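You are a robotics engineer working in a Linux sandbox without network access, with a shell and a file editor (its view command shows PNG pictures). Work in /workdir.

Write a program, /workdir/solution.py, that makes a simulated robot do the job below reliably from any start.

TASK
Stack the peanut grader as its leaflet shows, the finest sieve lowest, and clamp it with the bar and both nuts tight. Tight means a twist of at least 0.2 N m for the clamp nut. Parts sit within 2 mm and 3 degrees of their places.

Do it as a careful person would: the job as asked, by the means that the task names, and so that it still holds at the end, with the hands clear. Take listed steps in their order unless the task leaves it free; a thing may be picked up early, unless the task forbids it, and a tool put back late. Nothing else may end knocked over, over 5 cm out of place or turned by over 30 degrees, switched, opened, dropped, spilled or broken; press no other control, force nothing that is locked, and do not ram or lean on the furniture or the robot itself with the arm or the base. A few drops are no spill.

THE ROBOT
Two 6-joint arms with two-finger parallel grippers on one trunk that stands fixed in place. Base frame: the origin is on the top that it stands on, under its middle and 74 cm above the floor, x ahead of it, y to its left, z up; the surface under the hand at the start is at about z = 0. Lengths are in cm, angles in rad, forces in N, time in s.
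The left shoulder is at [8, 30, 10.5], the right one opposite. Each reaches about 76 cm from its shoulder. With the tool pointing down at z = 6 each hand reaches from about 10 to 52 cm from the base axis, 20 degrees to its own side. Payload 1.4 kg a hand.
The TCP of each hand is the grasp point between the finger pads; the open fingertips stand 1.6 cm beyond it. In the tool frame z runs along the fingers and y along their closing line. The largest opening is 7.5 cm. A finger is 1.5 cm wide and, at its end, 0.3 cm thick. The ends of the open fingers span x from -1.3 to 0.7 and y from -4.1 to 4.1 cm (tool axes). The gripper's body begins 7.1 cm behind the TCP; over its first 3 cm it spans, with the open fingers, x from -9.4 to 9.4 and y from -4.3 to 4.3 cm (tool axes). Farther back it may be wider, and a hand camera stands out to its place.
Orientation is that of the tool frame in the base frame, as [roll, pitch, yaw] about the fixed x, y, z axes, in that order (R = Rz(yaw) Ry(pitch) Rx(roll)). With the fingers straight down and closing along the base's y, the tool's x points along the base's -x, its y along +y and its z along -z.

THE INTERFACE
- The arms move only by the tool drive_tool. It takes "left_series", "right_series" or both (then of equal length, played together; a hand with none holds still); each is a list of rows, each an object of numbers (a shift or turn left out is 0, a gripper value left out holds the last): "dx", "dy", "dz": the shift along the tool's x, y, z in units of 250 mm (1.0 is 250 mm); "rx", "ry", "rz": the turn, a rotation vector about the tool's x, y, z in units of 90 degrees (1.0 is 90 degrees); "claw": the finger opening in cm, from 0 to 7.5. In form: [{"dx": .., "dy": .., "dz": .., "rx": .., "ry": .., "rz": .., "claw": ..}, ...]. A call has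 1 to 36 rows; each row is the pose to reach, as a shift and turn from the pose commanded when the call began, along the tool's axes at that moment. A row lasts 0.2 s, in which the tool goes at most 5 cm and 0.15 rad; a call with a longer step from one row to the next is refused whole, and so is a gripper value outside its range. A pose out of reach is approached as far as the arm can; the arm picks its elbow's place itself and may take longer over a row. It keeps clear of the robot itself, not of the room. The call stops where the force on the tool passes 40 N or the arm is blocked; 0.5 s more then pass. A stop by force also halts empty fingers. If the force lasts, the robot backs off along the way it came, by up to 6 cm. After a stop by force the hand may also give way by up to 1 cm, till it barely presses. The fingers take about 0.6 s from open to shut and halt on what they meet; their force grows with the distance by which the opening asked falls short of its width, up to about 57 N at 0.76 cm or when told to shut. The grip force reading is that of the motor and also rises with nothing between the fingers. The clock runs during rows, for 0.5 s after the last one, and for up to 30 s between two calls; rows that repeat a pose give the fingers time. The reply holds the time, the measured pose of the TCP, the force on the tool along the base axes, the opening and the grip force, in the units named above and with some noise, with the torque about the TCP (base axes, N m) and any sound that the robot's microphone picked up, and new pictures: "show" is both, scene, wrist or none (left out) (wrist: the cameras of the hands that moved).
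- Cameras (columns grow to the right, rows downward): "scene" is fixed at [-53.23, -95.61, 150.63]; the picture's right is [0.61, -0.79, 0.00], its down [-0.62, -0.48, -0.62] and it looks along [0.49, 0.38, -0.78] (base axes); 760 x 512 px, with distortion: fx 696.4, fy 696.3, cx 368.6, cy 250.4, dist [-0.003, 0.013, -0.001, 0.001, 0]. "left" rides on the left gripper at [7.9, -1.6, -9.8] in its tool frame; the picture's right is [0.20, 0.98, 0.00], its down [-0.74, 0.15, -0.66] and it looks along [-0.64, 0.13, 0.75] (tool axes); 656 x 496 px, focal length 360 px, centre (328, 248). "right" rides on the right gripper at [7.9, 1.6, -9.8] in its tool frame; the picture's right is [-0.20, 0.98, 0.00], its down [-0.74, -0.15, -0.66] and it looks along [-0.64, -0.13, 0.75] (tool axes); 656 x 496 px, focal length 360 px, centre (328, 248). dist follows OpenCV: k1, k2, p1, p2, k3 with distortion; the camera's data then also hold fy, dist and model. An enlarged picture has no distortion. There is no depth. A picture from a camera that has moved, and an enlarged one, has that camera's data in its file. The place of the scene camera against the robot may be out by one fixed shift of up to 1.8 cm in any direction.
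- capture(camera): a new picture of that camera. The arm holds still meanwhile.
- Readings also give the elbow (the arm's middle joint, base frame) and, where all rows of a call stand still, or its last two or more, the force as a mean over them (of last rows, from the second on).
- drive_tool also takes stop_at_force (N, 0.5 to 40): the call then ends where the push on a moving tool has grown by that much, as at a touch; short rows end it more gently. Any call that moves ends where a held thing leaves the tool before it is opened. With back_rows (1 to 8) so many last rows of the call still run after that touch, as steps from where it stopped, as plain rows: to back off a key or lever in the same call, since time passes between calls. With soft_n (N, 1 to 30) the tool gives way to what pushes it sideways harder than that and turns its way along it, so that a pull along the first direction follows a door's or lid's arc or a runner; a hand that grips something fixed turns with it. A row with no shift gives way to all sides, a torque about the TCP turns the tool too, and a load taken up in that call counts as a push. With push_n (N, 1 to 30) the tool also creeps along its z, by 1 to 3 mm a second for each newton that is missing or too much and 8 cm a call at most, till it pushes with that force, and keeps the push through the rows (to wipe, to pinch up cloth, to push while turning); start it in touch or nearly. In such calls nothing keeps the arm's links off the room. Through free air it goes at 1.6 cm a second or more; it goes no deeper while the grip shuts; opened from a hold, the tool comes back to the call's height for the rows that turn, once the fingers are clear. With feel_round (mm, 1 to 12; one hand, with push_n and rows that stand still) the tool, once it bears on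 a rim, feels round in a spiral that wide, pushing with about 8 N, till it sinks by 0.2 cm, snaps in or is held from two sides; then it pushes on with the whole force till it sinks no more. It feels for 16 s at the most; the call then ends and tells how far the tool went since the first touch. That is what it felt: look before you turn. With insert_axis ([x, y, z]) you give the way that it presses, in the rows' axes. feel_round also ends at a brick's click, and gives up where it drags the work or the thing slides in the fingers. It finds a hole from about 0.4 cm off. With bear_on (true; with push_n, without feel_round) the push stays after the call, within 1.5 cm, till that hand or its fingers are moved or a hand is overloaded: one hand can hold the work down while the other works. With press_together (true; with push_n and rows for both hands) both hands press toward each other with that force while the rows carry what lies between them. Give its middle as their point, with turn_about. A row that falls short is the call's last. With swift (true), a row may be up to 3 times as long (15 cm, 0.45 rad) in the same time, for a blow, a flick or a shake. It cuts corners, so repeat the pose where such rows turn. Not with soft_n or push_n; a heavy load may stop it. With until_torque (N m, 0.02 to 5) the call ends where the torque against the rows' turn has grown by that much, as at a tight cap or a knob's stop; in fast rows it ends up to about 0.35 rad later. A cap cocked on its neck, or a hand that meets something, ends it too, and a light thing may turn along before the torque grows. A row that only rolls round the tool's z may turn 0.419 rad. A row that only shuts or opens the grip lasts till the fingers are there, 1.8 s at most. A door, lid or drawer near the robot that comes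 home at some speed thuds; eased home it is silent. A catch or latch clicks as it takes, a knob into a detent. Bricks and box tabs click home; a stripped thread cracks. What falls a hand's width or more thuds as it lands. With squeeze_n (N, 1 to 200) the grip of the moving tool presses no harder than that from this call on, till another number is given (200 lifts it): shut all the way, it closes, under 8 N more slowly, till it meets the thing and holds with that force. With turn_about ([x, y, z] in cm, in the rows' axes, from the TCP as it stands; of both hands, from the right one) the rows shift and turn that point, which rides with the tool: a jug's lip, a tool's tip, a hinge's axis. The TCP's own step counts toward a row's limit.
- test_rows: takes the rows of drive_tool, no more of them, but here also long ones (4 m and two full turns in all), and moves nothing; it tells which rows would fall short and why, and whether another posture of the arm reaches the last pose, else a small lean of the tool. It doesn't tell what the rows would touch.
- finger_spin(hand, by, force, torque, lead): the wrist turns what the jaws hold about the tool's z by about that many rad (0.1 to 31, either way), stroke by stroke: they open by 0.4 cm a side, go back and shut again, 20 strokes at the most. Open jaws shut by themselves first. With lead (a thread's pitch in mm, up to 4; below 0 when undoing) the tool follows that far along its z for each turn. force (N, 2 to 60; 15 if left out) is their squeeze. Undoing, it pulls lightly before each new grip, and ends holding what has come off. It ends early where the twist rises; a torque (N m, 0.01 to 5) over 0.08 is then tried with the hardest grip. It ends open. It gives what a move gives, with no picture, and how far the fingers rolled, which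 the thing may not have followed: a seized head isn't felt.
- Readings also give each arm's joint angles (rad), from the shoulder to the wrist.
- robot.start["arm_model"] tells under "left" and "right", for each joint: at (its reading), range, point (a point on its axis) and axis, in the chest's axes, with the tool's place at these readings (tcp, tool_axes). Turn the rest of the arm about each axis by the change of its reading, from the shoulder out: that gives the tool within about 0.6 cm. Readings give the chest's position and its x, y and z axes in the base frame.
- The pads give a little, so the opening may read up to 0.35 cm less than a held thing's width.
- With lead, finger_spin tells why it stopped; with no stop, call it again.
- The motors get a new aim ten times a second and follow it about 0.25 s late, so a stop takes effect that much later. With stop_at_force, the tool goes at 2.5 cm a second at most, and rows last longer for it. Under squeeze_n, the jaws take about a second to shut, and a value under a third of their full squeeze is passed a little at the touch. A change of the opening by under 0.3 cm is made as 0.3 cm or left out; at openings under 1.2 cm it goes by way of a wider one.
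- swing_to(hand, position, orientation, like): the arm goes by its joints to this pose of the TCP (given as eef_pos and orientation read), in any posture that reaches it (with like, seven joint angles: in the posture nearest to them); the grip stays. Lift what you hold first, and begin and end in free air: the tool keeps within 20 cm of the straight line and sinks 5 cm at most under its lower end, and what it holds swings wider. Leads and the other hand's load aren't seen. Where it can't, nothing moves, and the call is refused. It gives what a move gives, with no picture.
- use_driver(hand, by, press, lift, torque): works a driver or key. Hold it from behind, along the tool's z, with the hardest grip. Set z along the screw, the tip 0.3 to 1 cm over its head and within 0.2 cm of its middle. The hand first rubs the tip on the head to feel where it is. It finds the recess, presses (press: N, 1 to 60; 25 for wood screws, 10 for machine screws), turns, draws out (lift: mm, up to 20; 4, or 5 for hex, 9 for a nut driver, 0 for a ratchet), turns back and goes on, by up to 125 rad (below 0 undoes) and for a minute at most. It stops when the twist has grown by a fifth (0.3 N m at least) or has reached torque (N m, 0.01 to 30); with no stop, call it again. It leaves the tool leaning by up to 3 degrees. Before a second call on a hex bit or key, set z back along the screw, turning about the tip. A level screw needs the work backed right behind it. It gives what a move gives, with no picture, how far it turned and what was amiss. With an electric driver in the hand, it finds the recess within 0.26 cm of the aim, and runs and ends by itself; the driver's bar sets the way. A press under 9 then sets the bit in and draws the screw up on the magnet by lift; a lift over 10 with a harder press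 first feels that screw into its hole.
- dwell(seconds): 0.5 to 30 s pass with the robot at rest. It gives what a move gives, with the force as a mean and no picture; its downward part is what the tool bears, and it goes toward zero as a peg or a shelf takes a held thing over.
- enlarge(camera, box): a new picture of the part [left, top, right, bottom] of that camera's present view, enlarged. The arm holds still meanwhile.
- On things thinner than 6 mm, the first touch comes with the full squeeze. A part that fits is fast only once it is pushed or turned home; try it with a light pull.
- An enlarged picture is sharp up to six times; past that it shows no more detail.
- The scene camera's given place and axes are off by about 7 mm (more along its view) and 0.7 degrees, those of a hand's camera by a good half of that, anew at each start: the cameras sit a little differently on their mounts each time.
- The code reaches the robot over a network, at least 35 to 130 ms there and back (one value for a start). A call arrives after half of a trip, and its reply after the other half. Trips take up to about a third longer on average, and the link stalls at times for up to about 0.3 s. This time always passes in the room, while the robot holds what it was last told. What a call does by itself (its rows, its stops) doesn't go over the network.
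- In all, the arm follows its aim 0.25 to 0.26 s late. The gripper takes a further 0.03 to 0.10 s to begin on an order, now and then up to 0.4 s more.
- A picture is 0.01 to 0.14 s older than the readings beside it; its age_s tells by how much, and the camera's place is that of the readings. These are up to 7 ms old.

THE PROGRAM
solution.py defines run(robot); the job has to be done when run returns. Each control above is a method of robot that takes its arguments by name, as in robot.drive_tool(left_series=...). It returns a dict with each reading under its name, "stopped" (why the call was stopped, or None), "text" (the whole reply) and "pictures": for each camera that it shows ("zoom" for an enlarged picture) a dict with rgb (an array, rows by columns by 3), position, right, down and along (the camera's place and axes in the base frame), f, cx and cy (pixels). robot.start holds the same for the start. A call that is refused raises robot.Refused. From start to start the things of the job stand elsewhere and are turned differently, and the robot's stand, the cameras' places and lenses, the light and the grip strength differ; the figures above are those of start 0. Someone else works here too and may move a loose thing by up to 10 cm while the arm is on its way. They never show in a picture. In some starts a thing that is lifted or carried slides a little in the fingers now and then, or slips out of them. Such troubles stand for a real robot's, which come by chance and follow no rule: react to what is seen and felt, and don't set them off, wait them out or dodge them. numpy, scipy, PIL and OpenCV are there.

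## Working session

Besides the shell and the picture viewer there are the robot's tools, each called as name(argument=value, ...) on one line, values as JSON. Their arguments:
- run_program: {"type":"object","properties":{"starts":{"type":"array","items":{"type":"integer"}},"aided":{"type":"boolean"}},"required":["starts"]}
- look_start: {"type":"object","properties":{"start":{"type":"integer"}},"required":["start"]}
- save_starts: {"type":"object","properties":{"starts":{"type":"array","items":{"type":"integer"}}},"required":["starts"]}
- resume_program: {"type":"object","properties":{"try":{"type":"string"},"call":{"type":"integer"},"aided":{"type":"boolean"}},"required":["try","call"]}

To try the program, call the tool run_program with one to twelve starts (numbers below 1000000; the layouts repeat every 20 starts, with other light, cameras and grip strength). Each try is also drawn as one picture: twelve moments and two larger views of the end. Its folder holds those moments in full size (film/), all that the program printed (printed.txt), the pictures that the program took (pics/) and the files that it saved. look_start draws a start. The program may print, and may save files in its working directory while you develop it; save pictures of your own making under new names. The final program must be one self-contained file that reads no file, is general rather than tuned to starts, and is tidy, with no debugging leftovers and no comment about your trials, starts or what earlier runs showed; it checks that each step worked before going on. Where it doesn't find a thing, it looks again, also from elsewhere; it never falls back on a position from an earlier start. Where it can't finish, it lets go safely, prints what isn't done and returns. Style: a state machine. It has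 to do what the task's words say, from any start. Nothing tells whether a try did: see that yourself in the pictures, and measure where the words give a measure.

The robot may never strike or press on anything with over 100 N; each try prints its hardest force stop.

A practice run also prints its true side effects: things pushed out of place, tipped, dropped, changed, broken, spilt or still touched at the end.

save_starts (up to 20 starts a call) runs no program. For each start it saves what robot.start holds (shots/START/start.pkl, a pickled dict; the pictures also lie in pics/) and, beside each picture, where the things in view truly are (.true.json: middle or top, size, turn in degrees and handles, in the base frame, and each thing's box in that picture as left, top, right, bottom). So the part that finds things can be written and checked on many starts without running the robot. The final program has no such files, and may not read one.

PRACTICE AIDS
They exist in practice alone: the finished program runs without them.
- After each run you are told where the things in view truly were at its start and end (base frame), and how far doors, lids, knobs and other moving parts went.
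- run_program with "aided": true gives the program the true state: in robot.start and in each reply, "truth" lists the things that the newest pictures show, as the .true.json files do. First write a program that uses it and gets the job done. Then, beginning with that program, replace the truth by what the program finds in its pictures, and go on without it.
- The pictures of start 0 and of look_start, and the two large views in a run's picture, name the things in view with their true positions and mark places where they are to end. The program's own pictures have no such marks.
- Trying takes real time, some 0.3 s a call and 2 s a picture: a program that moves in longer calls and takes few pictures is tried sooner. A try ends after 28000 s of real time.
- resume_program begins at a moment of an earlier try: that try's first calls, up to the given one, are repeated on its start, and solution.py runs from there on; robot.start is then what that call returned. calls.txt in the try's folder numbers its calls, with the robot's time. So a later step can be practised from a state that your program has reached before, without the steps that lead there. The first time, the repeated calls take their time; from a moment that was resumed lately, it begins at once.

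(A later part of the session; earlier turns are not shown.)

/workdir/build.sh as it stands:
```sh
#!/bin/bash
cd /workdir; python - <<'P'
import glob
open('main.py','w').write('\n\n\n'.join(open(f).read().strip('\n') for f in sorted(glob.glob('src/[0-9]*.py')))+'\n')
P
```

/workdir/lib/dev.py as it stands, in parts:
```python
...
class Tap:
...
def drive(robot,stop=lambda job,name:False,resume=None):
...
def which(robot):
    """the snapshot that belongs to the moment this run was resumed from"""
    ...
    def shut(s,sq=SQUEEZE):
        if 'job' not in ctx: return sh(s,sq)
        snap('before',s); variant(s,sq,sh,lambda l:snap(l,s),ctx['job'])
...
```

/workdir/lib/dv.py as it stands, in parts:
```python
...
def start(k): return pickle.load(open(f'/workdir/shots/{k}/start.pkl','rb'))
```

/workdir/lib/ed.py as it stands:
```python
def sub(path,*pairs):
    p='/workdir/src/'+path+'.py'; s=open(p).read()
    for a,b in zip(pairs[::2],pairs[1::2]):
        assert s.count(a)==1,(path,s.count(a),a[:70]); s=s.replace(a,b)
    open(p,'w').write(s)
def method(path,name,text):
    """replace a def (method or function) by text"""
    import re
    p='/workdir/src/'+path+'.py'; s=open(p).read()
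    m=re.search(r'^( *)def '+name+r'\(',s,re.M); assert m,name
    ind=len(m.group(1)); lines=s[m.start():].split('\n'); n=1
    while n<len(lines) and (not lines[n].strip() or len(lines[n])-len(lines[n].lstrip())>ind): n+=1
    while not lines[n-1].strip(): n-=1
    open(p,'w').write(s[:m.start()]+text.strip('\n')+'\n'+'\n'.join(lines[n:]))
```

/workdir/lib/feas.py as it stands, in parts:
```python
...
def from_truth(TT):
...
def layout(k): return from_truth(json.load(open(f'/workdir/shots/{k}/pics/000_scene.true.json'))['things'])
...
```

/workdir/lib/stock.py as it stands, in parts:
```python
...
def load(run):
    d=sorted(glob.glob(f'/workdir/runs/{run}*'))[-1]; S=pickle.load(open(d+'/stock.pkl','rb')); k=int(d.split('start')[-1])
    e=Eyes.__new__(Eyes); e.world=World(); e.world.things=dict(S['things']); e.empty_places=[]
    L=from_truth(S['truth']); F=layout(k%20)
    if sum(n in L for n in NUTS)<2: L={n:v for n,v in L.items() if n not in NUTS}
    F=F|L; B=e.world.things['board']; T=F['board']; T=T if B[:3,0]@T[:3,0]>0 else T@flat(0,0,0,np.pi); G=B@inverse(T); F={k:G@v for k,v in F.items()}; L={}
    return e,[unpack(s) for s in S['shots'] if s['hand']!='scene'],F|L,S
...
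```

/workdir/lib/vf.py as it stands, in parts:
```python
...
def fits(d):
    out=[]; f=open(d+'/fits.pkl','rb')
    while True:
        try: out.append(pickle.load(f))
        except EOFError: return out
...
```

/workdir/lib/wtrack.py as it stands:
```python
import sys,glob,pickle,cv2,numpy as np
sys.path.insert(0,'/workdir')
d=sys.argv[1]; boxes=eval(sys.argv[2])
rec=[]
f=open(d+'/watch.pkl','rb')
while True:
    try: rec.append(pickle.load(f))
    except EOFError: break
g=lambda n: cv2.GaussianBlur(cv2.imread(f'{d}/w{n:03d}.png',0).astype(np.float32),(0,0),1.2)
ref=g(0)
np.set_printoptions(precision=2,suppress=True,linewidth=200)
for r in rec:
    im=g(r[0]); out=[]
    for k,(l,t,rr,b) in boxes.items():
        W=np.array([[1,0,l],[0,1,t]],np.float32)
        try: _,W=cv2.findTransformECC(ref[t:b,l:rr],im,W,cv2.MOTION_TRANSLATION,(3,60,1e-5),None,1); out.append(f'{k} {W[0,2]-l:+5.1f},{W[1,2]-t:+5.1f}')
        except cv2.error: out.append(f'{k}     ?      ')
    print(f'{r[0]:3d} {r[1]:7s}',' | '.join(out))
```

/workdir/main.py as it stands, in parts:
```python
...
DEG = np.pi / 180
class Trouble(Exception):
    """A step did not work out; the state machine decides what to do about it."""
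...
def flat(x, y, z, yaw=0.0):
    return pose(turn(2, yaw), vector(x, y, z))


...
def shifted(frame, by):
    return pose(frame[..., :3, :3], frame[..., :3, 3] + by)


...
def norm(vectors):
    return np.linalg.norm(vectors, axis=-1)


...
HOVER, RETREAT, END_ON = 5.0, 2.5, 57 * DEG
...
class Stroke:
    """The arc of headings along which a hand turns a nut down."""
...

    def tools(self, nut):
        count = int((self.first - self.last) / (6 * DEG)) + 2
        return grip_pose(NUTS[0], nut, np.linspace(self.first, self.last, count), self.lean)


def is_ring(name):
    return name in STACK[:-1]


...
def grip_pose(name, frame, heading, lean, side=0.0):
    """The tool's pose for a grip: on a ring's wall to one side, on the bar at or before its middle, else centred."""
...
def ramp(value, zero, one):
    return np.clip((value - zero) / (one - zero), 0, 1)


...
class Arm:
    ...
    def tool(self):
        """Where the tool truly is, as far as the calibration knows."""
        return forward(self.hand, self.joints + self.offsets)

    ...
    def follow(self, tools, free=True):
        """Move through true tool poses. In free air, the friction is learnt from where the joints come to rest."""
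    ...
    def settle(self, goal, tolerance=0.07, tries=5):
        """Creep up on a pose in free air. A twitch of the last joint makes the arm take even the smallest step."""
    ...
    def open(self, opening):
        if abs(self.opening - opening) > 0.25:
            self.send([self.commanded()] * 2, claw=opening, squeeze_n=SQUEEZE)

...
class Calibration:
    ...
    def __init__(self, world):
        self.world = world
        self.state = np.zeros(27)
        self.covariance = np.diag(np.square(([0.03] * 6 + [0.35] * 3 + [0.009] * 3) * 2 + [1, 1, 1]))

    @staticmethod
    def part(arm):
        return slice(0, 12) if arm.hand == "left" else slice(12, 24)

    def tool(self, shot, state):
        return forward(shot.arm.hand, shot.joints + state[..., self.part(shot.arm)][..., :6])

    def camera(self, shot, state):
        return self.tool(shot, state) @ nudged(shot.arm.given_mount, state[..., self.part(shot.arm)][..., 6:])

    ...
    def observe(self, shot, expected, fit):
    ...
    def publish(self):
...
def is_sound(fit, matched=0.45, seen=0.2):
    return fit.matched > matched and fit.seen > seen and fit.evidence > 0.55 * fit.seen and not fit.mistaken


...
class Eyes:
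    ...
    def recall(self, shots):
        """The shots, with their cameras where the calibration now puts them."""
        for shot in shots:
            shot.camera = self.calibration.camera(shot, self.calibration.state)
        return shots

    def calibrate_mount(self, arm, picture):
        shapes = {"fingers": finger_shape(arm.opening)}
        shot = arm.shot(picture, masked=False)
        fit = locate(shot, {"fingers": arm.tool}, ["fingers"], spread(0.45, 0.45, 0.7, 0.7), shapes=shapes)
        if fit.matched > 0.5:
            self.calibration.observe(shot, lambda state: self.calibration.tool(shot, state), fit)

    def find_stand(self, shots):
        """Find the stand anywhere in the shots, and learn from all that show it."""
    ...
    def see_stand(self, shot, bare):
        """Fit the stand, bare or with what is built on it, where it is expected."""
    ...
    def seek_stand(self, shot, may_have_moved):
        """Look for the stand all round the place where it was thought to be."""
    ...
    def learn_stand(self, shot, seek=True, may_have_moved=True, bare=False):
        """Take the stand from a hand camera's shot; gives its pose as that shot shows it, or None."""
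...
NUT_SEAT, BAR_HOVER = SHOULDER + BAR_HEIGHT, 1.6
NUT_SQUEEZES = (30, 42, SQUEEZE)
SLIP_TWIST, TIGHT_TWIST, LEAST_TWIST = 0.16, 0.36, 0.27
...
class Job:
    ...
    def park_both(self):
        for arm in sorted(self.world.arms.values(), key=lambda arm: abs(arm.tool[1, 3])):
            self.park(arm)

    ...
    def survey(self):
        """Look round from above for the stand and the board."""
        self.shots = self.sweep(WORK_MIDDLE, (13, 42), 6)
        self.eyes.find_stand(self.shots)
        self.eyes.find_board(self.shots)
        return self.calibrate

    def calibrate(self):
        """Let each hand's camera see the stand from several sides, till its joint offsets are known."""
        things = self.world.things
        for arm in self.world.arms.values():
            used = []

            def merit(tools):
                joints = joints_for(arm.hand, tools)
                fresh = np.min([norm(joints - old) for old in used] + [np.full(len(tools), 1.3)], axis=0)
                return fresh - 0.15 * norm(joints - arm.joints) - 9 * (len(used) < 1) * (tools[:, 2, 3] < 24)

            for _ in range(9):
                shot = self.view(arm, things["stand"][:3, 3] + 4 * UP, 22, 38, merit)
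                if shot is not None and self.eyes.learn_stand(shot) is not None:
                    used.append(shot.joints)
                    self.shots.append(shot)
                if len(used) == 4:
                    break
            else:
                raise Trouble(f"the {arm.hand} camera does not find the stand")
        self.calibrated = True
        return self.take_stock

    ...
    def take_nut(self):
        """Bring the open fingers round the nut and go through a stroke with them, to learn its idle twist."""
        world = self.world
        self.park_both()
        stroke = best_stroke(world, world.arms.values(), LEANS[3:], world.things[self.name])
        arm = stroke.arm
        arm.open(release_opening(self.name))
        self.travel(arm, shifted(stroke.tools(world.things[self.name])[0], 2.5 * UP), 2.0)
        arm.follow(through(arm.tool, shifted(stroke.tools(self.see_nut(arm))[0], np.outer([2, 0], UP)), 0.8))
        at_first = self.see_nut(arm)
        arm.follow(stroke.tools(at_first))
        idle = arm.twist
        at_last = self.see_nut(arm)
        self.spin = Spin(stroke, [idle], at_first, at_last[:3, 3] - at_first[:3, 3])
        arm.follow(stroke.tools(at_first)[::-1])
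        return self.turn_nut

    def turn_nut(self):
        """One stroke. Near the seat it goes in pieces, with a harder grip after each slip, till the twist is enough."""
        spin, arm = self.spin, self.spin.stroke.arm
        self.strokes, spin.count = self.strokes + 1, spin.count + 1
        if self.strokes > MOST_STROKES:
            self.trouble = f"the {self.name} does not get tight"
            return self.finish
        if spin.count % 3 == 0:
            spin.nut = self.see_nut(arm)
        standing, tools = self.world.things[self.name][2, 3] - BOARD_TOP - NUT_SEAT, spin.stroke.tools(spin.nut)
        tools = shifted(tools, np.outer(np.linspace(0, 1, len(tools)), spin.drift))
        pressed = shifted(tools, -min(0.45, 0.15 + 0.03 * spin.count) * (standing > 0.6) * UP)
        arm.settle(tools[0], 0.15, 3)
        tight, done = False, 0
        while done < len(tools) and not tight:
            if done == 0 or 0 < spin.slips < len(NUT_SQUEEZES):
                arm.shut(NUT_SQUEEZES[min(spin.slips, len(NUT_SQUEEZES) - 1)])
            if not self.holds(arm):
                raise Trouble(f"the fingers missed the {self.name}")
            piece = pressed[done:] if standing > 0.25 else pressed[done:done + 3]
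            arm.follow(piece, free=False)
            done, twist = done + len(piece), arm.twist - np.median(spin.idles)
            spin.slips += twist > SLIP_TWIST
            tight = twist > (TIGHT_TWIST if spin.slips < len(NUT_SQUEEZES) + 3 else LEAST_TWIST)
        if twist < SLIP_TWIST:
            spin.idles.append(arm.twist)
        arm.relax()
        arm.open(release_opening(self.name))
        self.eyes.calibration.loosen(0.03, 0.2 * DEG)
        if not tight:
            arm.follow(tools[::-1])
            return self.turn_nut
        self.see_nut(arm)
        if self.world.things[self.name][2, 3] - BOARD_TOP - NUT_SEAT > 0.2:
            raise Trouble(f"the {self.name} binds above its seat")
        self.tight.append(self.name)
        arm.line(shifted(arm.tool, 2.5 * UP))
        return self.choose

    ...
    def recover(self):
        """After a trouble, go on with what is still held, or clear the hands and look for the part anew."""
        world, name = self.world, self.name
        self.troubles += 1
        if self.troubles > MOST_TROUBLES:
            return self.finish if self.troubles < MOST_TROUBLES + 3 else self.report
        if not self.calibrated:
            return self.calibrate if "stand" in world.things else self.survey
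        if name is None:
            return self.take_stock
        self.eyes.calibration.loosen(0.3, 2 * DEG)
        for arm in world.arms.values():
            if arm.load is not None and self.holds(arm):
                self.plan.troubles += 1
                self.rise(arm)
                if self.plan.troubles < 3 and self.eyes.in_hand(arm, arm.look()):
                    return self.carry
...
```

```bash
cd /workdir; R=$(ls -d runs/044*); paste -d' ' <(python lib/wtrack.py $R "dict(lid=(250,280,470,345),txt=(380,370,510,440))") <(grep "  W " $R/log.txt | cut -d' ' -f6- | cut -c1-150)
```

```text
  0 before  lid  +0.0, +0.0 | txt  +0.0, +0.0 t 1204.4 moved(tool axes) [0. 0. 0.] [0. 0. 0.] open 4.19 grip 0.1 F [7.4, 1.6, 5.7]
  1 soft    lid  +0.1, +0.0 | txt  -0.0, +0.0 t 1206.5 moved(tool axes) [ 0.11 -0.06  0.08] [-0.03  0.    0.07] open 2.66 grip 3.5 F [7.6, 2.4, 4.0]
  2 full    lid  +0.1, +0.0 | txt  -0.0, -0.0 t 1207.6 moved(tool axes) [0.01 0.   0.01] [ 0. -0. -0.] open 2.6 grip 26.8 F [6.2, 1.2, 4.1]
  3 before  lid  -0.0, +0.0 | txt  -0.0, +0.0 t 1220.0 moved(tool axes) [-0.07  0.2   0.1 ] [-0.11  0.01 -0.01] open 4.2 grip 0.0 F [-9.9, -0.1, -6.0]
  4 soft    lid  +0.1, +0.0 | txt  +0.0, +0.0 t 1222.2 moved(tool axes) [ 0.02 -0.16 -0.08] [ 0.14 -0.32 -0.36] open 2.72 grip 6.1 F [-6.8, -0.3, 0.7]
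  5 full    lid  +0.1, +0.1 | txt  +0.0, +0.0 t 1223.3 moved(tool axes) [ 0.  0. -0.] [-0. -0.  0.] open 2.66 grip 27.0 F [-7.2, -0.1, -0.4]
  6 before  lid  +0.1, +0.0 | txt  +0.0, +0.0 t 1240.5 moved(tool axes) [0.24 0.07 0.04] [-0.22  0.59  0.53] open 4.15 grip 0.0 F [1.1, 0.8, 3.4]
  7 soft    lid  +0.1, +0.1 | txt  +0.0, +0.0 t 1242.6 moved(tool axes) [-0.01 -0.1  -0.01] [ 0.18  0.11 -0.18] open 2.7 grip 7.1 F [1.8, 1.6, 5.8]
  8 full    lid  +0.1, +0.1 | txt  +0.0, +0.0 t 1243.7 moved(tool axes) [0.01 0.02 0.02] [-0.06 -0.   -0.  ] open 2.64 grip 27.6 F [-3.0, -0.3, 1.2]
  9 before  lid  +0.1, +0.0 | txt  +0.0, +0.0 t 1255.7 moved(tool axes) [ 0.06 -0.07 -0.04] [ 0.15 -0.23  0.09] open 4.22 grip 0.1 F [-7.5, -0.4, -5.0]
 10 soft    lid  +0.1, +0.1 | txt  +0.0, +0.0 t 1257.8 moved(tool axes) [-0.05  0.08 -0.1 ] [-0.36  0.1  -0.15] open 2.69 grip 4.1 F [-7.2, 0.0, -0.8]
 11 full    lid  +0.1, +0.1 | txt  +0.0, +0.0 t 1258.9 moved(tool axes) [-0.01 -0.02 -0.02] [0.06 0.   0.  ] open 2.62 grip 26.2 F [-2.8, 0.1, -0.8]
 12 before  lid  +0.1, +0.1 | txt  +0.0, +0.0 t 1271.5 moved(tool axes) [-0.04  0.05  0.12] [-0.06  0.13 -0.01] open 4.2 grip 0.0 F [-10.5, -0.7, -6.7]
 13 soft    lid  +0.1, +0.1 | txt  -0.0, +0.0 t 1273.6 moved(tool axes) [-0.13 -0.07 -0.12] [-0.06 -0.13 -0.13] open 2.72 grip 5.3 F [-3.1, -0.7, 0.1]
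 14 full    lid  +0.1, +0.1 | txt  +0.0, +0.0 t 1274.7 moved(tool axes) [0.02 0.01 0.01] [ 0.  0. -0.] open 2.66 grip 26.6 F [-8.1, -1.2, 0.3]
 15 before  lid  +0.1, +0.1 | txt  -0.0, +0.0 t 1287.6 moved(tool axes) [0.21 0.11 0.01] [-0.16 -0.    0.29] open 4.16 grip 0.1 F [-10.1, -1.2, -7.2]
 16 soft    lid  +0.2, +0.2 | txt  +0.0, +0.0 t 1290.0 moved(tool axes) [-0.05 -0.08 -0.01] [-0.1  -0.13 -0.21] open 2.68 grip 6.0 F [-9.1, -0.2, -0.9]
 17 full    lid  +0.2, +0.2 | txt  +0.0, +0.0 t 1291.1 moved(tool axes) [0.01 0.   0.01] [ 0. -0. -0.] open 2.62 grip 27.1 F [-9.9, -1.6, -1.0]
 18 before  lid  +0.1, +0.2 | txt  +0.0, +0.0 t 1303.3 moved(tool axes) [0.18 0.02 0.21] [0.34 0.15 0.35] open 4.19 grip 0.1 F [-9.3, -0.6, -5.6]
 19 soft    lid  +0.2, +0.2 | txt  -0.0, +0.0 t 1305.6 moved(tool axes) [-0.12 -0.   -0.02] [-0.12 -0.31 -0.27] open 2.7 grip 5.6 F [-8.5, 0.3, 0.4]
 20 full    lid  +0.2, +0.2 | txt  +0.0, -0.0 t 1306.7 moved(tool axes) [0.01 0.   0.01] [ 0. -0. -0.] open 2.64 grip 26.4 F [-9.5, -0.4, -0.5]
 21 before  lid  +0.1, +0.2 | txt  +0.0, -0.0 t 1322.3 moved(tool axes) [0.18 0.1  0.02] [-0.04  0.13  0.42] open 4.23 grip 0.0 F [-4.1, -0.3, -1.9]
 22 soft    lid  +0.1, +0.2 | txt  -0.0, -0.0 t 1324.4 moved(tool axes) [-0.12 -0.12 -0.09] [ 0.33 -0.12 -0.27] open 2.72 grip 3.8 F [-4.7, 0.0, -0.7]
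 23 full    lid  +0.1, +0.2 | txt  -0.0, -0.0 t 1325.5 moved(tool axes) [-0.   -0.01 -0.01] [-0. -0.  0.] open 2.65 grip 26.2 F [-2.1, 1.5, 0.4]
 24 before  lid  +0.1, +0.1 | txt  -0.0, -0.0 t 1338.6 moved(tool axes) [0.15 0.11 0.07] [-0.42 -0.01  0.36] open 4.15 grip 0.0 F [-10.0, -1.0, -7.6]
 25 full    lid  +0.3, +0.4 | txt  +0.0, -0.0 t 1341.0 moved(tool axes) [-0.02 -0.06 -0.02] [ 0.03 -0.13 -0.24] open 2.59 grip 28.8 F [-9.2, -0.9, 0.2]
 26 before  lid  +0.3, +0.4 | txt  +0.0, +0.0 t 1353.2 moved(tool axes) [-0.01 -0.15  0.04] [ 0.6   0.24 -0.26] open 4.19 grip 0.0 F [-8.7, -0.5, -6.6]
 27 full    lid  +0.2, +0.2 | txt  +0.0, -0.0 t 1355.1 moved(tool axes) [-0.02  0.11 -0.07] [-0.31 -0.06  0.07] open 2.65 grip 28.8 F [-4.7, 0.1, 0.3]
 28 before  lid  +0.1, +0.2 | txt  +0.0, -0.1 t 1367.4 moved(tool axes) [0.16 0.08 0.17] [0.08 0.37 0.22] open 4.25 grip 0.1 F [-9.5, -1.3, -6.8]
 29 full    lid  +0.2, +0.3 | txt  +0.0, -0.0 t 1369.1 moved(tool axes) [-0.07 -0.05 -0.04] [-0.04 -0.07 -0.21] open 2.64 grip 28.2 F [-5.8, -0.4, 0.6]
```

```bash
cd /workdir; grep -n "def ramp" -A4 src/*; sed -n 1,200p src/30_world.py | grep -n "stand\|board" | head -30
PYTHONPATH=lib python - <<'P'
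from ed import *
sub('40_plans','''    def tools(self, nut):
        count = int((self.first - self.last) / (6 * DEG)) + 2
        return grip_pose(NUTS[0], nut, np.linspace(self.first, self.last, count), self.lean)
''','''    def tools(self, nut):
        count = int((self.first - self.last) / (6 * DEG)) + 2
        return grip_pose(NUTS[0], shifted(nut, 0.1 * UP), np.linspace(self.first, self.last, count), self.lean)
''')
sub('40_plans','''def is_ring(name):''','''def arched(tools):
    """The way of open fingers along a stroke: raised in between, so that their tips don't catch on the bar."""
    steps = np.arange(len(tools))
    return shifted(tools, np.outer(0.4 * ramp(np.minimum(steps + 1, steps[::-1]), 0, 2), UP))


def is_ring(name):''')
sub('80_job','NUT_SQUEEZES = (30, 42, SQUEEZE)','FIRST_TOUCH, NUT_SQUEEZES = 5, (30, 42, SQUEEZE)',
'''        arm.follow(stroke.tools(at_first))
''','''        arm.follow(arched(stroke.tools(at_first)))
''',
'''        arm.follow(stroke.tools(at_first)[::-1])
''','''        arm.follow(arched(stroke.tools(at_first)[::-1]))
''',
'''            arm.follow(tools[::-1])
''','''            arm.follow(arched(tools[::-1]))
''',
'''        """One stroke. Near the seat it goes in pieces, with a harder grip after each slip, till the twist is enough."""
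''','''        """One stroke. Near the seat it goes in pieces, with a harder grip after each slip, till the twist is enough.

        The fingers first close slowly, as a jolt of the stand would shift the loose stack.
        """
''',
'''        arm.settle(tools[0], 0.15, 3)
''','''        arm.settle(tools[0], 0.15, 3)
        arm.shut(FIRST_TOUCH)
''',
'''        if not self.calibrated:
            return self.calibrate if "stand" in world.things else self.survey
''','''        if not self.calibrated:
            return self.survey
''',
'''        """Look round from above for the stand and the board."""
''','''        """Look round from above for the stand and the board, trusting nothing that an earlier look has shown."""
        self.park_both()
        self.world.things.clear()
        self.eyes.calibration.restart()
''',
'''                if shot is not None and self.eyes.learn_stand(shot) is not None:
''','''                if shot is not None and self.eyes.calibrate_by(shot):
''')
sub('70_eyes','''            self.calibration.observe(shot, lambda state: self.calibration.tool(shot, state), fit)
''','''            self.calibration.observe(shot, lambda state: self.calibration.tool(shot, state), fit)
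            self.calibration.keep()
''',
'''        for shot in shots:
            self.learn_stand(*self.recall([shot]), may_have_moved=False)
''','''        for shot in shots:
            if is_sound(fits[shot], 0.55, 0.3):
                self.calibrate_by(*self.recall([shot]))
''')
P
grep -n "may_have_moved\|learn_stand\|seek_stand" src/*
```

```text
src/50_vision.py:10:def ramp(value, zero, one):
src/50_vision.py-11-    return np.clip((value - zero) / (one - zero), 0, 1)
src/50_vision.py-12-
src/50_vision.py-13-
src/50_vision.py-14-def white_balance(rgb):
2:# What stands where, and how the hands get about in it
37:        """The frame of the leaflet, were it to stand right behind the board."""
38:        board = self.things["board"]
39:        along = wrap(bearing(board[:3, 0]) + np.pi / 2, np.pi) - np.pi / 2
40:        return flat(*board[:2, 3], 0, along) @ pose(turn(0, -LEAFLET_SLOPE), [0, BOARD_HALF[1] + 1, 0])
53:            on_top = (centres[..., 2] > at[2, 3] + shape.height / 2 + 0.5) | (other == "board")
59:        """How far a thing seems to be sunk into the board or the table, which is an error of sight."""
62:        ground = BOARD_TOP * (edge_gap(self.things["board"], points) > 0.5)
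66:        """The stand and what is stacked on it, if the pose lies on them."""
67:        stand = self.things["stand"]
68:        if frame[2, 3] < stand[2, 3] + 1 or norm(frame[:2, 3] - stand[:2, 3]) > 10:
71:                if name != "board" and at[2, 3] < frame[2, 3] and norm(at[:2, 3] - stand[:2, 3]) < 2}
88:        if "board" in self.things:
114:        middle = self.things["board"][1, 3] if "board" in self.things else np.nan
128:            gaps[near] = np.minimum(gaps[near], gap * to_floor[near[1]] if name == "board" else gap)
src/70_eyes.py:113:    def seek_stand(self, shot, may_have_moved):
src/70_eyes.py:125:            if not (may_have_moved and is_sound(fit, 0.6, 0.3)):
src/70_eyes.py:130:    def learn_stand(self, shot, seek=True, may_have_moved=True, bare=False):
src/70_eyes.py:134:            fit = self.seek_stand(shot, may_have_moved) if seek or fit.seen > 0.35 else None
src/80_job.py:280:        stand = self.eyes.learn_stand(shot, sure)
src/80_job.py:477:        seen = None if shot is None else self.eyes.learn_stand(shot, bare=self.name not in NUTS)
src/80_job.py:546:        stand = self.eyes.learn_stand(shot)
```

```bash
cd /workdir; PYTHONPATH=lib python - <<'P'
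from ed import *
sub('40_plans','''def arched(tools):
    """The way of open fingers along a stroke: raised in between, so that their tips don't catch on the bar."""
    steps = np.arange(len(tools))
    return shifted(tools, np.outer(0.4 * ramp(np.minimum(steps + 1, steps[::-1]), 0, 2), UP))
''','''def way_back(tools):
    """The way of the open fingers back along a stroke: raised, so that their tips don't catch on the bar."""
    return shifted(tools, np.outer(RAISED * np.minimum(np.arange(len(tools)) / 2, 1), UP))[::-1]
''')
sub('80_job','''np.outer([2, 0], UP)), 0.8))
        at_first''','''np.outer([2, RAISED], UP)), 0.8))
        at_first''',
'arm.follow(arched(stroke.tools(at_first)))','arm.follow(shifted(stroke.tools(at_first), RAISED * UP))',
'arm.follow(arched(stroke.tools(at_first)[::-1]))','arm.follow(way_back(stroke.tools(at_first)))',
'arm.follow(arched(tools[::-1]))','arm.follow(way_back(tools))')
sub('70_eyes','''    def learn_stand(self, shot, seek=True, may_have_moved=True, bare=False):''','''    def calibrate_by(self, shot):
        """Learn from a shot only if it shows the stand plainly and about where it is expected; gives whether it does."""
        fit = self.see_stand(shot, bare=True)
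        if not is_sound(fit, 0.58, 0.35):
            fit = self.seek_stand(shot, may_have_moved=False)
        if fit is None or not is_sound(fit, 0.58, 0.35):
            return False
        self.calibration.observe(shot, self.calibration.stand, fit)
        return True

    def learn_stand(self, shot, seek=True, bare=False):''',
'fit = self.seek_stand(shot, may_have_moved) if seek','fit = self.seek_stand(shot, may_have_moved=True) if seek')
sub('60_arm','''        self.covariance = np.diag(np.square(([0.03] * 6 + [0.35] * 3 + [0.009] * 3) * 2 + [1, 1, 1]))
''','''        self.covariance = np.diag(np.square(([0.03] * 6 + [0.35] * 3 + [0.009] * 3) * 2 + [1, 1, 1]))
        self.kept = self.state.copy(), self.covariance.copy()

    def keep(self):
        """Make what is known now the point to restart from."""
        self.kept = self.state.copy(), self.covariance.copy()

    def restart(self):
        self.state, self.covariance = (array.copy() for array in self.kept)
        self.publish()
''')
P
sed -n 1,14p src/40_plans.py; sed -n 80,171p src/30_world.py
```

```text
# ---------------------------------------------------------------------------------------------------
# Choosing grips

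LEANS = np.arange(10, 76, 5) * DEG
HOVER, RETREAT, END_ON = 5.0, 2.5, 57 * DEG
DESCENT = np.outer([HOVER, 2, 0], UP)
GOOD_ROOM, LEAST_ROOM = 2.2, 0.3
TUMBLED = 35 * DEG


@dataclass
class Transfer:
    """One pick and place. The goal is the thing's seat, or a stop on the way where the grip can change.

            base = arm_base(other.hand) * [1, 1, 0]
            yield "foot", ARM_FOOT, flat(*base), 11, 1.2
            way = (other.tool[:3, 3] - base) * [1, 1, 0]
            if other is arm:
                yield "column", ARM_COLUMN, flat(*base), 7, 16
            else:
                half = norm(way) / 2 + 8
                yield "arm", [Box(half, 7.0, 0, 55)], flat(*(base + way / 2), bearing(way)), half + 4, 55
        if "board" in self.things:
            yield "leaflet", LEAFLET, self.leaflet(), 32, 30
        else:
            yield "unknown", UNKNOWN, flat(40, 0, 0), 75, 22

    def clearance(self, arm, tools, opening, load=None, touch=None, floor=0.0):
        """How far the arm and its load stay from everything and from its joints' limits, up to ROOMY.

        With touch (the things that the fingers are meant to meet), the fingers may also come near the table.
        """
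        tools = np.asarray(tools)
        joints = joints_for(arm.hand, tools.reshape(-1, 4, 4))
        result = np.minimum(ROOMY, joint_room(joints - arm.offsets))
        live = np.flatnonzero(result > -8)
        fingers, body = finger_balls(opening), body_balls(arm.hand, opening)
        balls = [fingers, body]
        if load is not None:
            carried = SHAPES[load.name].balls
            balls.append(np.column_stack([apply(load.frame, carried[:, :3]), carried[:, 3]]))
        balls = np.vstack(balls)
        links, link_sizes = link_balls(skeleton(arm.hand, joints[live])[1])
        points = np.concatenate([apply(tools.reshape(-1, 4, 4)[live], balls[:, :3]), links], 1)
        sizes = np.r_[balls[:, 3], link_sizes]
        is_finger, is_link = np.arange(len(sizes)) < len(fingers), np.arange(len(sizes)) >= len(balls)
        to_floor = np.where(is_finger & (touch is not None), 8.0, 1.0)
        x, y, bottom = points[..., 0], points[..., 1], points[..., 2] - sizes
        middle = self.things["board"][1, 3] if "board" in self.things else np.nan
        walls = np.min([np.fmax(middle + 60, 42) - y, y - np.fmin(middle - 70, -42), CEILING - points[..., 2]], axis=0)
        gaps = np.minimum((bottom - floor * ~is_link) * to_floor, walls - sizes)
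        for name, solids, frame, radius, height in self.obstacles(arm):
            if load is not None and name == load.name:
                continue
            reach = radius + ROOMY + sizes
            if name in ("column", "foot"):
                reach[is_link] = 0
            elif touch is not None and name in touch:
                reach[is_finger] = 0
            near = np.nonzero((bottom < frame[2, 3] + height + ROOMY) & (np.abs(x - frame[0, 3]) < reach)
                              & (np.abs(y - frame[1, 3]) < reach))
            gap = distance(solids, frame, points[near]) - sizes[near[1]]
            gaps[near] = np.minimum(gaps[near], gap * to_floor[near[1]] if name == "board" else gap)
        camera = points[:, len(fingers) + len(body) - 1, None]
        own = (norm(camera - links[:, :8]) - link_sizes[:8]).min(1, initial=99) - 2.5
        result[live] = np.minimum(result[live], np.minimum(gaps.min(1), own))
        return result.reshape(tools.shape[:-2])

    def route(self, arm, goal, want):
        """A way for the tool to the goal, short and, with a load, low, with the room wanted or as near to it as can be."""
        ends = np.array([to_params(arm.tool), to_params(goal)])
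        scale = np.array([1, 1, 1, 13, 15, 15])

        def trace(vias, count):
            corners = np.concatenate([np.tile(ends[0], (len(vias), 1, 1)), vias, np.tile(ends[1], (len(vias), 1, 1))], 1)
            marks = np.cumsum(np.pad(norm(np.diff(corners, axis=1) * scale) + 1e-6, ((0, 0), (1, 0))), 1)
            along = marks[:, -1:] * np.linspace(0, 1, count + 1)
            shares = np.clip((along[..., None] - marks[:, None, :-1]) / np.diff(marks)[:, None], 0, 1)
            return ends[0] + shares @ np.diff(corners, axis=1), along

        def judge(vias, count, want):
            params, along = trace(vias, count)
            room = self.clearance(arm, from_params(params), arm.opening, arm.load, floor=CLUTTER + 0.8 - want)
            need = np.minimum(want, np.minimum(room[:, :1] + 0.3 * along, room[:, -1:] + 0.3 * (along[:, -1:] - along)))
            lack = np.maximum(need - room, 0)
            cost = along[:, -1] * (1 + 30 * (lack ** 2).mean(1)) + 30 * lack.max(1)
            return cost + (0 if arm.load is None else 2 * params[..., 2].mean(1)), lack.max(1), along[:, -1]

        thirds = ends[0] + np.array([[1 / 3], [2 / 3]]) * (ends[1] - ends[0])
        back = np.array([np.r_[-tool[:3, 2], 0, 0, 0] for tool in (arm.tool, goal)])
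        vias = np.array([thirds] + [ends + [0, 0, rise, 0, 0.02 * rise, 0] for rise in (3, 6, 10, 15)]
                        + [ends + 3 * back, ends + 8 * back])
        jitter = np.array([6, 6, 5, 0.3, 0.15, 0.03])
        length = norm((ends[1] - ends[0]) * scale)
        for attempt in range(30):
            count, wanted = int(length / 2.5) + 8, max(1.1, want - 0.12 * max(0, attempt - 3))
            cost, _, lengths = judge(vias, count, wanted)
            order = np.argsort(cost)[:10]
            best, length = vias[order[:1]], lengths[order[0]]
            if attempt not in (1, 2) and judge(best, 3 * count, wanted)[1][0] < 0.25 + 0.015 * attempt:
                return from_params(trace(best, int(length / 2.2) + 1)[0][0, 1:])
            noise = RANDOM.normal(size=(130, 2, 6)) * jitter * RANDOM.choice([0.25, 0.6, 1.3, 2.2], (130, 1, 1))
            vias = np.concatenate([vias[order], vias[RANDOM.choice(order, 130)] + noise])
        raise Trouble(f"the {arm.hand} hand finds no free way")
```

```bash
cd /workdir; PYTHONPATH=lib python - <<'P'
from ed import *
sub('40_plans','HOVER, RETREAT, END_ON = 5.0, 2.5, 57 * DEG','HOVER, RETREAT, RAISED, END_ON = 5.0, 2.5, 0.35, 57 * DEG')
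P
./build.sh; cat >> lib/dev.py <<'P'
def is_layout(robot,k):
    from feas import layout
    return bool(robot.start.get('truth')) and norm(from_truth(robot.start['truth'])['stand'][:2,3]-layout(k)['stand'][:2,3])<0.3
def force_resurvey():
    ca=Job.calibrate; done=[]
    def calibrate(s):
        r=ca(s)
        if not done: done.append(1); s.calibrated=False; raise Trouble('forced')
        return r
    Job.calibrate=calibrate
P
cat > solution.py <<'P'
import sys; sys.path.insert(0,'/workdir/lib')
from dev import *
def run(robot):
    if is_layout(robot,11): force_resurvey()
    drive(robot,lambda job,name: job.troubles>8 or time.time()-T0>6400 or sum(job.setbacks.values())>16,which(robot))
P
python - <<'P'
import sys; sys.path.insert(0,'/workdir/lib')
from dev import *
s=Stroke(None,50*DEG,90*DEG,-20*DEG,0); t=s.tools(flat(40,0,20)); w=way_back(t); print(t[:,2,3]); print(w[:,2,3], norm(w[-1]-t[0]).max())
import pickle
class R: start=pickle.load(open('/workdir/shots/11/start.pkl','rb'))
print(R.start.keys())
P
diff <(cat src_bak_042/[0-9]*) <(cat src/[0-9]*) | grep -c '^[<>]'
```

```text
[21.86 21.86 21.86 21.86 21.86 21.86 21.86 21.86 21.86 21.86 21.86 21.86 21.86 21.86 21.86 21.86 21.86 21.86 21.86 21.86]
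[22.21 22.21 22.21 22.21 22.21 22.21 22.21 22.21 22.21 22.21 22.21 22.21 22.21 22.21 22.21 22.21 22.21 22.21 22.03 21.86] 0.0
dict_keys(['stopped', 'text', 't', 'left_eef_pos', 'left_orientation', 'left_wrist_force', 'left_wrist_torque', 'left_opening', 'left_grasp_force', 'left_joint angles', 'left_elbow', 'right_eef_pos', 'right_orientation', 'right_wrist_force', 'right_wrist_torque', 'right_opening', 'right_grasp_force', 'right_joint angles', 'right_elbow', 'chest position', 'chest axes', 'pictures', 'arm_model'])
61
```

run_program(starts=[109,140,142,143,147,151,154], aided=true)

```text
start 109: the program ran to its end; ended at 1248 s after 643 calls; force stops 0; side effects: grader nut0 is still touched; picture: runs/045_start109/film.png
truly, at the start (base frame, cm): grader stand middle [43.3, -3.4, 11.4], turned 5.0 degrees; catch pan middle [28.5, -17.0, 2.9], turned -90.0 degrees; blue sieve middle [45.0, 30.5, 2.9], turned -90.0 degrees; green sieve middle [50.2, -30.4, 2.9], turned 28.0 degrees; yellow sieve middle [32.1, 21.2, 2.9], turned -169.0 degrees; red sieve middle [30.8, 37.4, 2.9], turned -173.0 degrees; grader lid middle [29.4, -30.4, 2.6], turned 36.0 degrees; clamp bar middle [13.0, -9.5, 0.6], turned -87.0 degrees; clamp nut middle [54.7, 30.8, 1.3], turned 149.0 degrees; clamp nut middle [39.5, -23.7, 1.9], turned 9.0 degrees; peanut grader board middle [37.0, 0.0, 0.6], turned -90.0 degrees; peanut grader leaflet middle [64.2, 0.0, 13.3], turned -90.0 degrees
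truly, at the end (base frame, cm): grader stand middle [43.3, -3.4, 11.4], turned 5.0 degrees; catch pan middle [43.3, -3.4, 4.3], turned -100.0 degrees; blue sieve middle [43.3, -3.4, 7.1], turned -61.0 degrees; green sieve middle [43.2, -3.4, 9.8], turned 61.0 degrees; yellow sieve middle [43.2, -3.3, 12.6], turned 166.0 degrees; red sieve middle [43.1, -3.3, 15.3], turned 143.0 degrees; grader lid middle [43.1, -3.3, 17.8], turned 82.0 degrees; clamp bar middle [43.2, -3.3, 19.8], turned -175.0 degrees; clamp nut middle [37.4, 10.9, 21.3], turned 102.0 degrees; clamp nut middle [36.3, -4.0, 21.1], turned 53.0 degrees; peanut grader board middle [37.0, 0.0, 0.6], turned -90.0 degrees; peanut grader leaflet middle [64.2, 0.0, 13.3], turned -90.0 degrees
[573] turn_nut: right arm: stopped in row 4 (right hand): the held thing left the tool; the commanded pose is now the measured one
[632] carry: the right hand does not reach that far
[634] carry: the right hand does not reach that far
[636] carry: the right hand does not reach that far
[637] recover: the right hand finds no free way
[638] recover: the right hand finds no free way
[639] recover: the right hand finds no free way
[640] recover: the right hand finds no free way
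[641] recover: the right hand finds no free way
[642] recover: the right hand does not reach that far
END pan [-0.   0.   1.4] blu [-0.   0.   4.2] gre [-0.1   0.01  6.9 ] yel [-0.09  0.11  9.7 ] red [-0.19  0.12 12.4 ] lid [-0.19  0.12 15.2 ] bar [-0.09  0.11 18.  ] fir [-4.66 14.76 20.8 ] sec [-7.03  0.01 19.2 ]
built 8 tight 1 setbacks {'second nut': 4} calls 643 t 1243.5 cpu 120

start 140: the program ran to its end; ended at 1602 s after 857 calls; force stops 0; side effects: none; picture: runs/045_start140/film.png
truly, at the start (base frame, cm): grader stand middle [35.7, -25.7, 11.4], turned -91.0 degrees; catch pan middle [26.8, -42.5, 2.9], turned -91.0 degrees; blue sieve middle [47.1, 1.8, 2.9], turned -96.0 degrees; green sieve middle [42.5, -58.5, 2.9], turned 142.0 degrees; yellow sieve middle [27.4, -8.5, 2.9], turned -91.0 degrees; red sieve middle [30.2, 4.9, 2.9], turned -91.0 degrees; grader lid middle [25.9, -58.3, 2.6], turned 142.0 degrees; clamp bar middle [23.1, -25.5, 1.8], turned -91.0 degrees; clamp nut middle [19.5, 1.8, 1.9], turned 116.0 degrees; clamp nut middle [35.3, -40.9, 1.9], turned -165.0 degrees; peanut grader board middle [35.6, -25.7, 0.6], turned -91.0 degrees; peanut grader leaflet middle [64.2, -30.0, 13.3], turned -90.0 degrees
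truly, at the end (base frame, cm): grader stand middle [35.7, -25.7, 11.4], turned -92.0 degrees; catch pan middle [35.6, -25.7, 4.3], turned -21.0 degrees; blue sieve middle [35.6, -25.7, 7.1], turned -166.0 degrees; green sieve middle [35.6, -25.7, 9.8], turned -117.0 degrees; yellow sieve middle [35.6, -25.6, 12.6], turned -75.0 degrees; red sieve middle [35.7, -25.7, 15.3], turned -105.0 degrees; grader lid middle [35.7, -25.7, 17.8], turned -158.0 degrees; clamp bar middle [35.7, -25.6, 19.8], turned 89.0 degrees; clamp nut middle [35.9, -18.7, 21.1], turned 80.0 degrees; clamp nut middle [35.4, -32.6, 21.1], turned -129.0 degrees; peanut grader board middle [35.6, -25.7, 0.6], turned -91.0 degrees; peanut grader leaflet middle [64.2, -30.0, 13.3], turned -90.0 degrees
The grader is stacked and clamped.
END pan [ 0.  -0.1  1.4] blu [ 0.  -0.1  4.2] gre [ 0.  -0.1  6.9] yel [-0.1 -0.1  9.7] red [-0.   0.  12.4] lid [-0.   0.  15.2] bar [-0.1 -0.  18. ] fir [-7.   -0.04 19.2 ] sec [ 6.91 -0.06 19.2 ]
built 9 tight 2 setbacks {} calls 857 t 1601.9 cpu 81

start 142: the program ran to its end; ended at 1635 s after 837 calls; force stops 0; side effects: none; picture: runs/045_start142/film.png
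truly, at the start (base frame, cm): grader stand middle [37.0, -15.0, 11.4], turned -90.0 degrees; catch pan middle [24.0, -36.1, 2.9], turned 9.0 degrees; blue sieve middle [45.4, 10.3, 2.9], turned -132.0 degrees; green sieve middle [47.4, -40.6, 2.9], turned -175.0 degrees; yellow sieve middle [19.3, 0.8, 2.8], turned 90.0 degrees; red sieve middle [26.4, 13.9, 2.9], turned -169.0 degrees; grader lid middle [26.4, -50.0, 2.6], turned 66.0 degrees; clamp bar middle [24.6, -17.0, 1.8], turned 113.0 degrees; clamp nut middle [36.9, 22.8, 1.9], turned 166.0 degrees; clamp nut middle [37.7, -32.3, 1.9], turned 45.0 degrees; peanut grader board middle [37.0, -15.0, 0.6], turned -90.0 degrees; peanut grader leaflet middle [64.2, -15.0, 13.3], turned -90.0 degrees
truly, at the end (base frame, cm): grader stand middle [37.0, -15.0, 11.4], turned -90.0 degrees; catch pan middle [37.0, -15.0, 4.3], turned 145.0 degrees; blue sieve middle [36.9, -15.0, 7.1], turned 167.0 degrees; green sieve middle [37.0, -15.0, 9.8], turned -92.0 degrees; yellow sieve middle [37.0, -15.0, 12.6], turned 56.0 degrees; red sieve middle [37.0, -15.0, 15.3], turned -156.0 degrees; grader lid middle [37.0, -15.0, 17.8], turned 121.0 degrees; clamp bar middle [37.0, -15.0, 19.8], turned 89.0 degrees; clamp nut middle [37.0, -22.0, 21.1], turned 117.0 degrees; clamp nut middle [37.0, -8.0, 21.1], turned 102.0 degrees; peanut grader board middle [37.0, -15.0, 0.6], turned -90.0 degrees
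The grader is stacked and clamped.
END pan [0.  0.  1.4] blu [ 0.  -0.1  4.2] gre [0.  0.  6.9] yel [0.  0.  9.7] red [ 0.   0.  12.4] lid [ 0.   0.  15.2] bar [ 0.  0. 18.] fir [ 7.   0.  19.2] sec [-7.   0.  19.2]
built 9 tight 2 setbacks {'red': 2} calls 837 t 1634.9 cpu 79

start 143: the program ran to its end; ended at 1913 s after 1060 calls; force stops 0; side effects: none; picture: runs/045_start143/film.png
truly, at the start (base frame, cm): grader stand middle [40.1, -14.3, 11.4], turned -48.0 degrees; catch pan middle [20.4, -15.1, 2.9], turned -30.0 degrees; blue sieve middle [48.6, 15.0, 2.9], turned -99.0 degrees; green sieve middle [46.6, -49.0, 2.9], turned -52.0 degrees; yellow sieve middle [19.1, 1.1, 2.9], turned 163.0 degrees; red sieve middle [25.5, 16.5, 2.9], turned -166.0 degrees; grader lid middle [27.5, -38.9, 2.6], turned 94.0 degrees; clamp bar middle [15.6, -38.7, 0.6], turned -101.0 degrees; clamp nut middle [37.7, 15.6, 1.9], turned -121.0 degrees; clamp nut middle [38.0, -33.7, 1.9], turned 49.0 degrees; peanut grader board middle [35.1, -18.0, 0.6], turned -88.0 degrees; peanut grader leaflet middle [64.2, -20.0, 13.3], turned -90.0 degrees
truly, at the end (base frame, cm): grader stand middle [40.1, -14.3, 11.4], turned -49.0 degrees; catch pan middle [40.1, -14.2, 4.3], turned -103.0 degrees; blue sieve middle [40.1, -14.2, 7.1], turned -114.0 degrees; green sieve middle [40.1, -14.2, 9.8], turned -22.0 degrees; yellow sieve middle [40.1, -14.3, 12.6], turned 88.0 degrees; red sieve middle [40.0, -14.2, 15.3], turned 102.0 degrees; grader lid middle [40.0, -14.2, 17.8], turned 179.0 degrees; clamp bar middle [40.2, -14.3, 19.8], turned -49.0 degrees; clamp nut middle [35.5, -9.0, 21.1], turned -59.0 degrees; clamp nut middle [44.8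, -19.5, 21.1], turned 118.0 degrees; peanut grader board middle [35.1, -18.0, 0.6], turned -88.0 degrees
The grader is stacked and clamped.
END pan [-0.08  0.07  1.4 ] blu [-0.08  0.07  4.2 ] gre [-0.08  0.07  6.9 ] yel [ 0.  -0.   9.7] red [-0.14 -0.01 12.4 ] lid [-0.14 -0.01 15.2 ] bar [ 0.07  0.08 18.  ] fir [-7.02  0.01 19.2 ] sec [ 7.01  0.14 19.2 ]
built 9 tight 2 setbacks {'green': 1, 'yellow': 7, 'second nut': 2} calls 1060 t 1913.4 cpu 103

start 147: the program ran to its end; ended at 1665 s after 818 calls; force stops 0; side effects: none; picture: runs/045_start147/film.png
truly, at the start (base frame, cm): grader stand middle [42.0, 1.1, 11.4], turned -91.0 degrees; catch pan middle [25.1, -18.6, 2.9], turned -180.0 degrees; blue sieve middle [43.7, 40.1, 2.9], turned -104.0 degrees; green sieve middle [37.4, -18.1, 2.9], turned -178.0 degrees; yellow sieve middle [20.0, 18.2, 2.9], turned 118.0 degrees; red sieve middle [21.3, 35.8, 2.9], turned -91.0 degrees; grader lid middle [26.7, -33.1, 2.5], turned -151.0 degrees; clamp bar middle [24.4, -0.3, 1.8], turned 46.0 degrees; clamp nut middle [34.6, 16.2, 1.9], turned 0.0 degrees; clamp nut middle [46.8, -17.8, 1.9], turned 178.0 degrees; peanut grader board middle [33.4, 5.3, 0.6], turned -92.0 degrees; peanut grader leaflet middle [63.9, 7.2, 13.3], turned -91.0 degrees
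truly, at the end (base frame, cm): grader stand middle [42.0, 1.1, 11.4], turned -91.0 degrees; catch pan middle [42.0, 1.0, 4.3], turned -133.0 degrees; blue sieve middle [42.0, 1.1, 7.1], turned -179.0 degrees; green sieve middle [42.0, 1.1, 9.8], turned 178.0 degrees; yellow sieve middle [41.9, 1.1, 12.6], turned 92.0 degrees; red sieve middle [41.9, 1.1, 15.3], turned 169.0 degrees; grader lid middle [41.8, 1.1, 17.8], turned -90.0 degrees; clamp bar middle [41.9, 1.1, 19.8], turned 89.0 degrees; clamp nut middle [42.1, 8.1, 21.1], turned 0.0 degrees; clamp nut middle [41.8, -5.9, 21.1], turned -145.0 degrees
The grader is stacked and clamped.
END pan [0.1 0.  1.4] blu [0.  0.  4.2] gre [0.  0.  6.9] yel [ 0.  -0.1  9.7] red [ 0.  -0.1 12.4] lid [ 0.  -0.2 15.2] bar [ 0.  -0.1 18. ] fir [-7.   -0.02 19.2 ] sec [ 7.   -0.08 19.2 ]
built 9 tight 2 setbacks {'second nut': 1} calls 818 t 1664.9 cpu 86

start 151: the program ran to its end; ended at 1503 s after 730 calls; force stops 0; side effects: none; picture: runs/045_start151/film.png
truly, at the start (base frame, cm): grader stand middle [35.1, -0.6, 11.4], turned -88.0 degrees; catch pan middle [21.7, -9.4, 2.9], turned 173.0 degrees; blue sieve middle [47.9, 31.5, 2.9], turned -8.0 degrees; green sieve middle [47.0, -34.6, 2.9], turned 87.0 degrees; yellow sieve middle [26.1, 16.2, 2.9], turned -88.0 degrees; red sieve middle [19.9, 33.5, 2.9], turned -17.0 degrees; grader lid middle [29.5, -28.0, 2.6], turned 85.0 degrees; clamp bar middle [15.5, 8.2, 1.4], turned -109.0 degrees; clamp nut middle [49.2, 13.7, 1.9], turned 159.0 degrees; clamp nut middle [37.4, -13.5, 1.9], turned 8.0 degrees; peanut grader board middle [35.1, -0.6, 0.6], turned -88.0 degrees; peanut grader leaflet middle [64.2, 0.0, 13.3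], turned -90.0 degrees
truly, at the end (base frame, cm): grader stand middle [35.1, -0.6, 11.4], turned -88.0 degrees; catch pan middle [35.1, -0.6, 4.3], turned -171.0 degrees; blue sieve middle [35.1, -0.5, 7.1], turned -75.0 degrees; green sieve middle [35.1, -0.5, 9.8], turned 171.0 degrees; yellow sieve middle [35.1, -0.6, 12.6], turned -166.0 degrees; red sieve middle [35.0, -0.6, 15.3], turned -133.0 degrees; grader lid middle [35.0, -0.6, 17.8], turned 170.0 degrees; clamp bar middle [35.1, -0.5, 19.8], turned -88.0 degrees; clamp nut middle [34.9, 6.4, 21.1], turned 153.0 degrees; clamp nut middle [35.3, -7.6, 21.1], turned -21.0 degrees
[40] calibrate: forced
The grader is stacked and clamped.
END pan [0.  0.  1.4] blu [-0.1  0.   4.2] gre [-0.1  0.   6.9] yel [0.  0.  9.7] red [-0.  -0.1 12.4] lid [-0.  -0.1 15.2] bar [-0.1  0.  18. ] fir [-7.    0.04 19.2 ] sec [ 7.   -0.04 19.2 ]
built 9 tight 2 setbacks {} calls 730 t 1503.3 cpu 83

start 154: the program ran to its end; ended at 1556 s after 771 calls; force stops 0; side effects: none; picture: runs/045_start154/film.png
truly, at the start (base frame, cm): grader stand middle [38.2, -1.5, 11.4], turned 88.0 degrees; catch pan middle [24.7, -19.9, 2.9], turned -123.0 degrees; blue sieve middle [51.0, 37.9, 2.6], turned 90.0 degrees; green sieve middle [50.3, -29.2, 2.9], turned 119.0 degrees; yellow sieve middle [24.3, 20.5, 2.9], turned 173.0 degrees; red sieve middle [32.7, 39.0, 2.7], turned 172.0 degrees; grader lid middle [31.2, -35.9, 2.6], turned 73.0 degrees; clamp bar middle [11.8, -0.4, 0.6], turned -62.0 degrees; clamp nut middle [49.9, 15.5, 1.9], turned 153.0 degrees; clamp nut middle [49.1, -5.7, 1.9], turned 93.0 degrees; peanut grader board middle [37.0, 0.0, 0.6], turned -90.0 degrees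; peanut grader leaflet middle [64.2, 0.0, 13.3], turned -90.0 degrees
truly, at the end (base frame, cm): grader stand middle [38.2, -1.5, 11.4], turned 88.0 degrees; catch pan middle [38.2, -1.5, 4.3], turned -119.0 degrees; blue sieve middle [38.2, -1.4, 7.1], turned 13.0 degrees; green sieve middle [38.2, -1.4, 9.8], turned -178.0 degrees; yellow sieve middle [38.2, -1.5, 12.6], turned 150.0 degrees; red sieve middle [38.1, -1.5, 15.3], turned 109.0 degrees; grader lid middle [38.2, -1.6, 17.8], turned 163.0 degrees; clamp bar middle [38.2, -1.6, 19.8], turned -92.0 degrees; clamp nut middle [38.4, 5.5, 21.1], turned 174.0 degrees; clamp nut middle [38.0, -8.5, 21.1], turned 88.0 degrees
The grader is stacked and clamped.
END pan [0.  0.  1.4] blu [0.1 0.  4.2] gre [0.1 0.  6.9] yel [0.  0.  9.7] red [-0.   0.1 12.4] lid [-0.1 -0.  15.2] bar [-0.1 -0.  18. ] fir [ 7.    0.04 19.2 ] sec [-7.   -0.04 19.2 ]
built 9 tight 2 setbacks {} calls 771 t 1555.4 cpu 73
```

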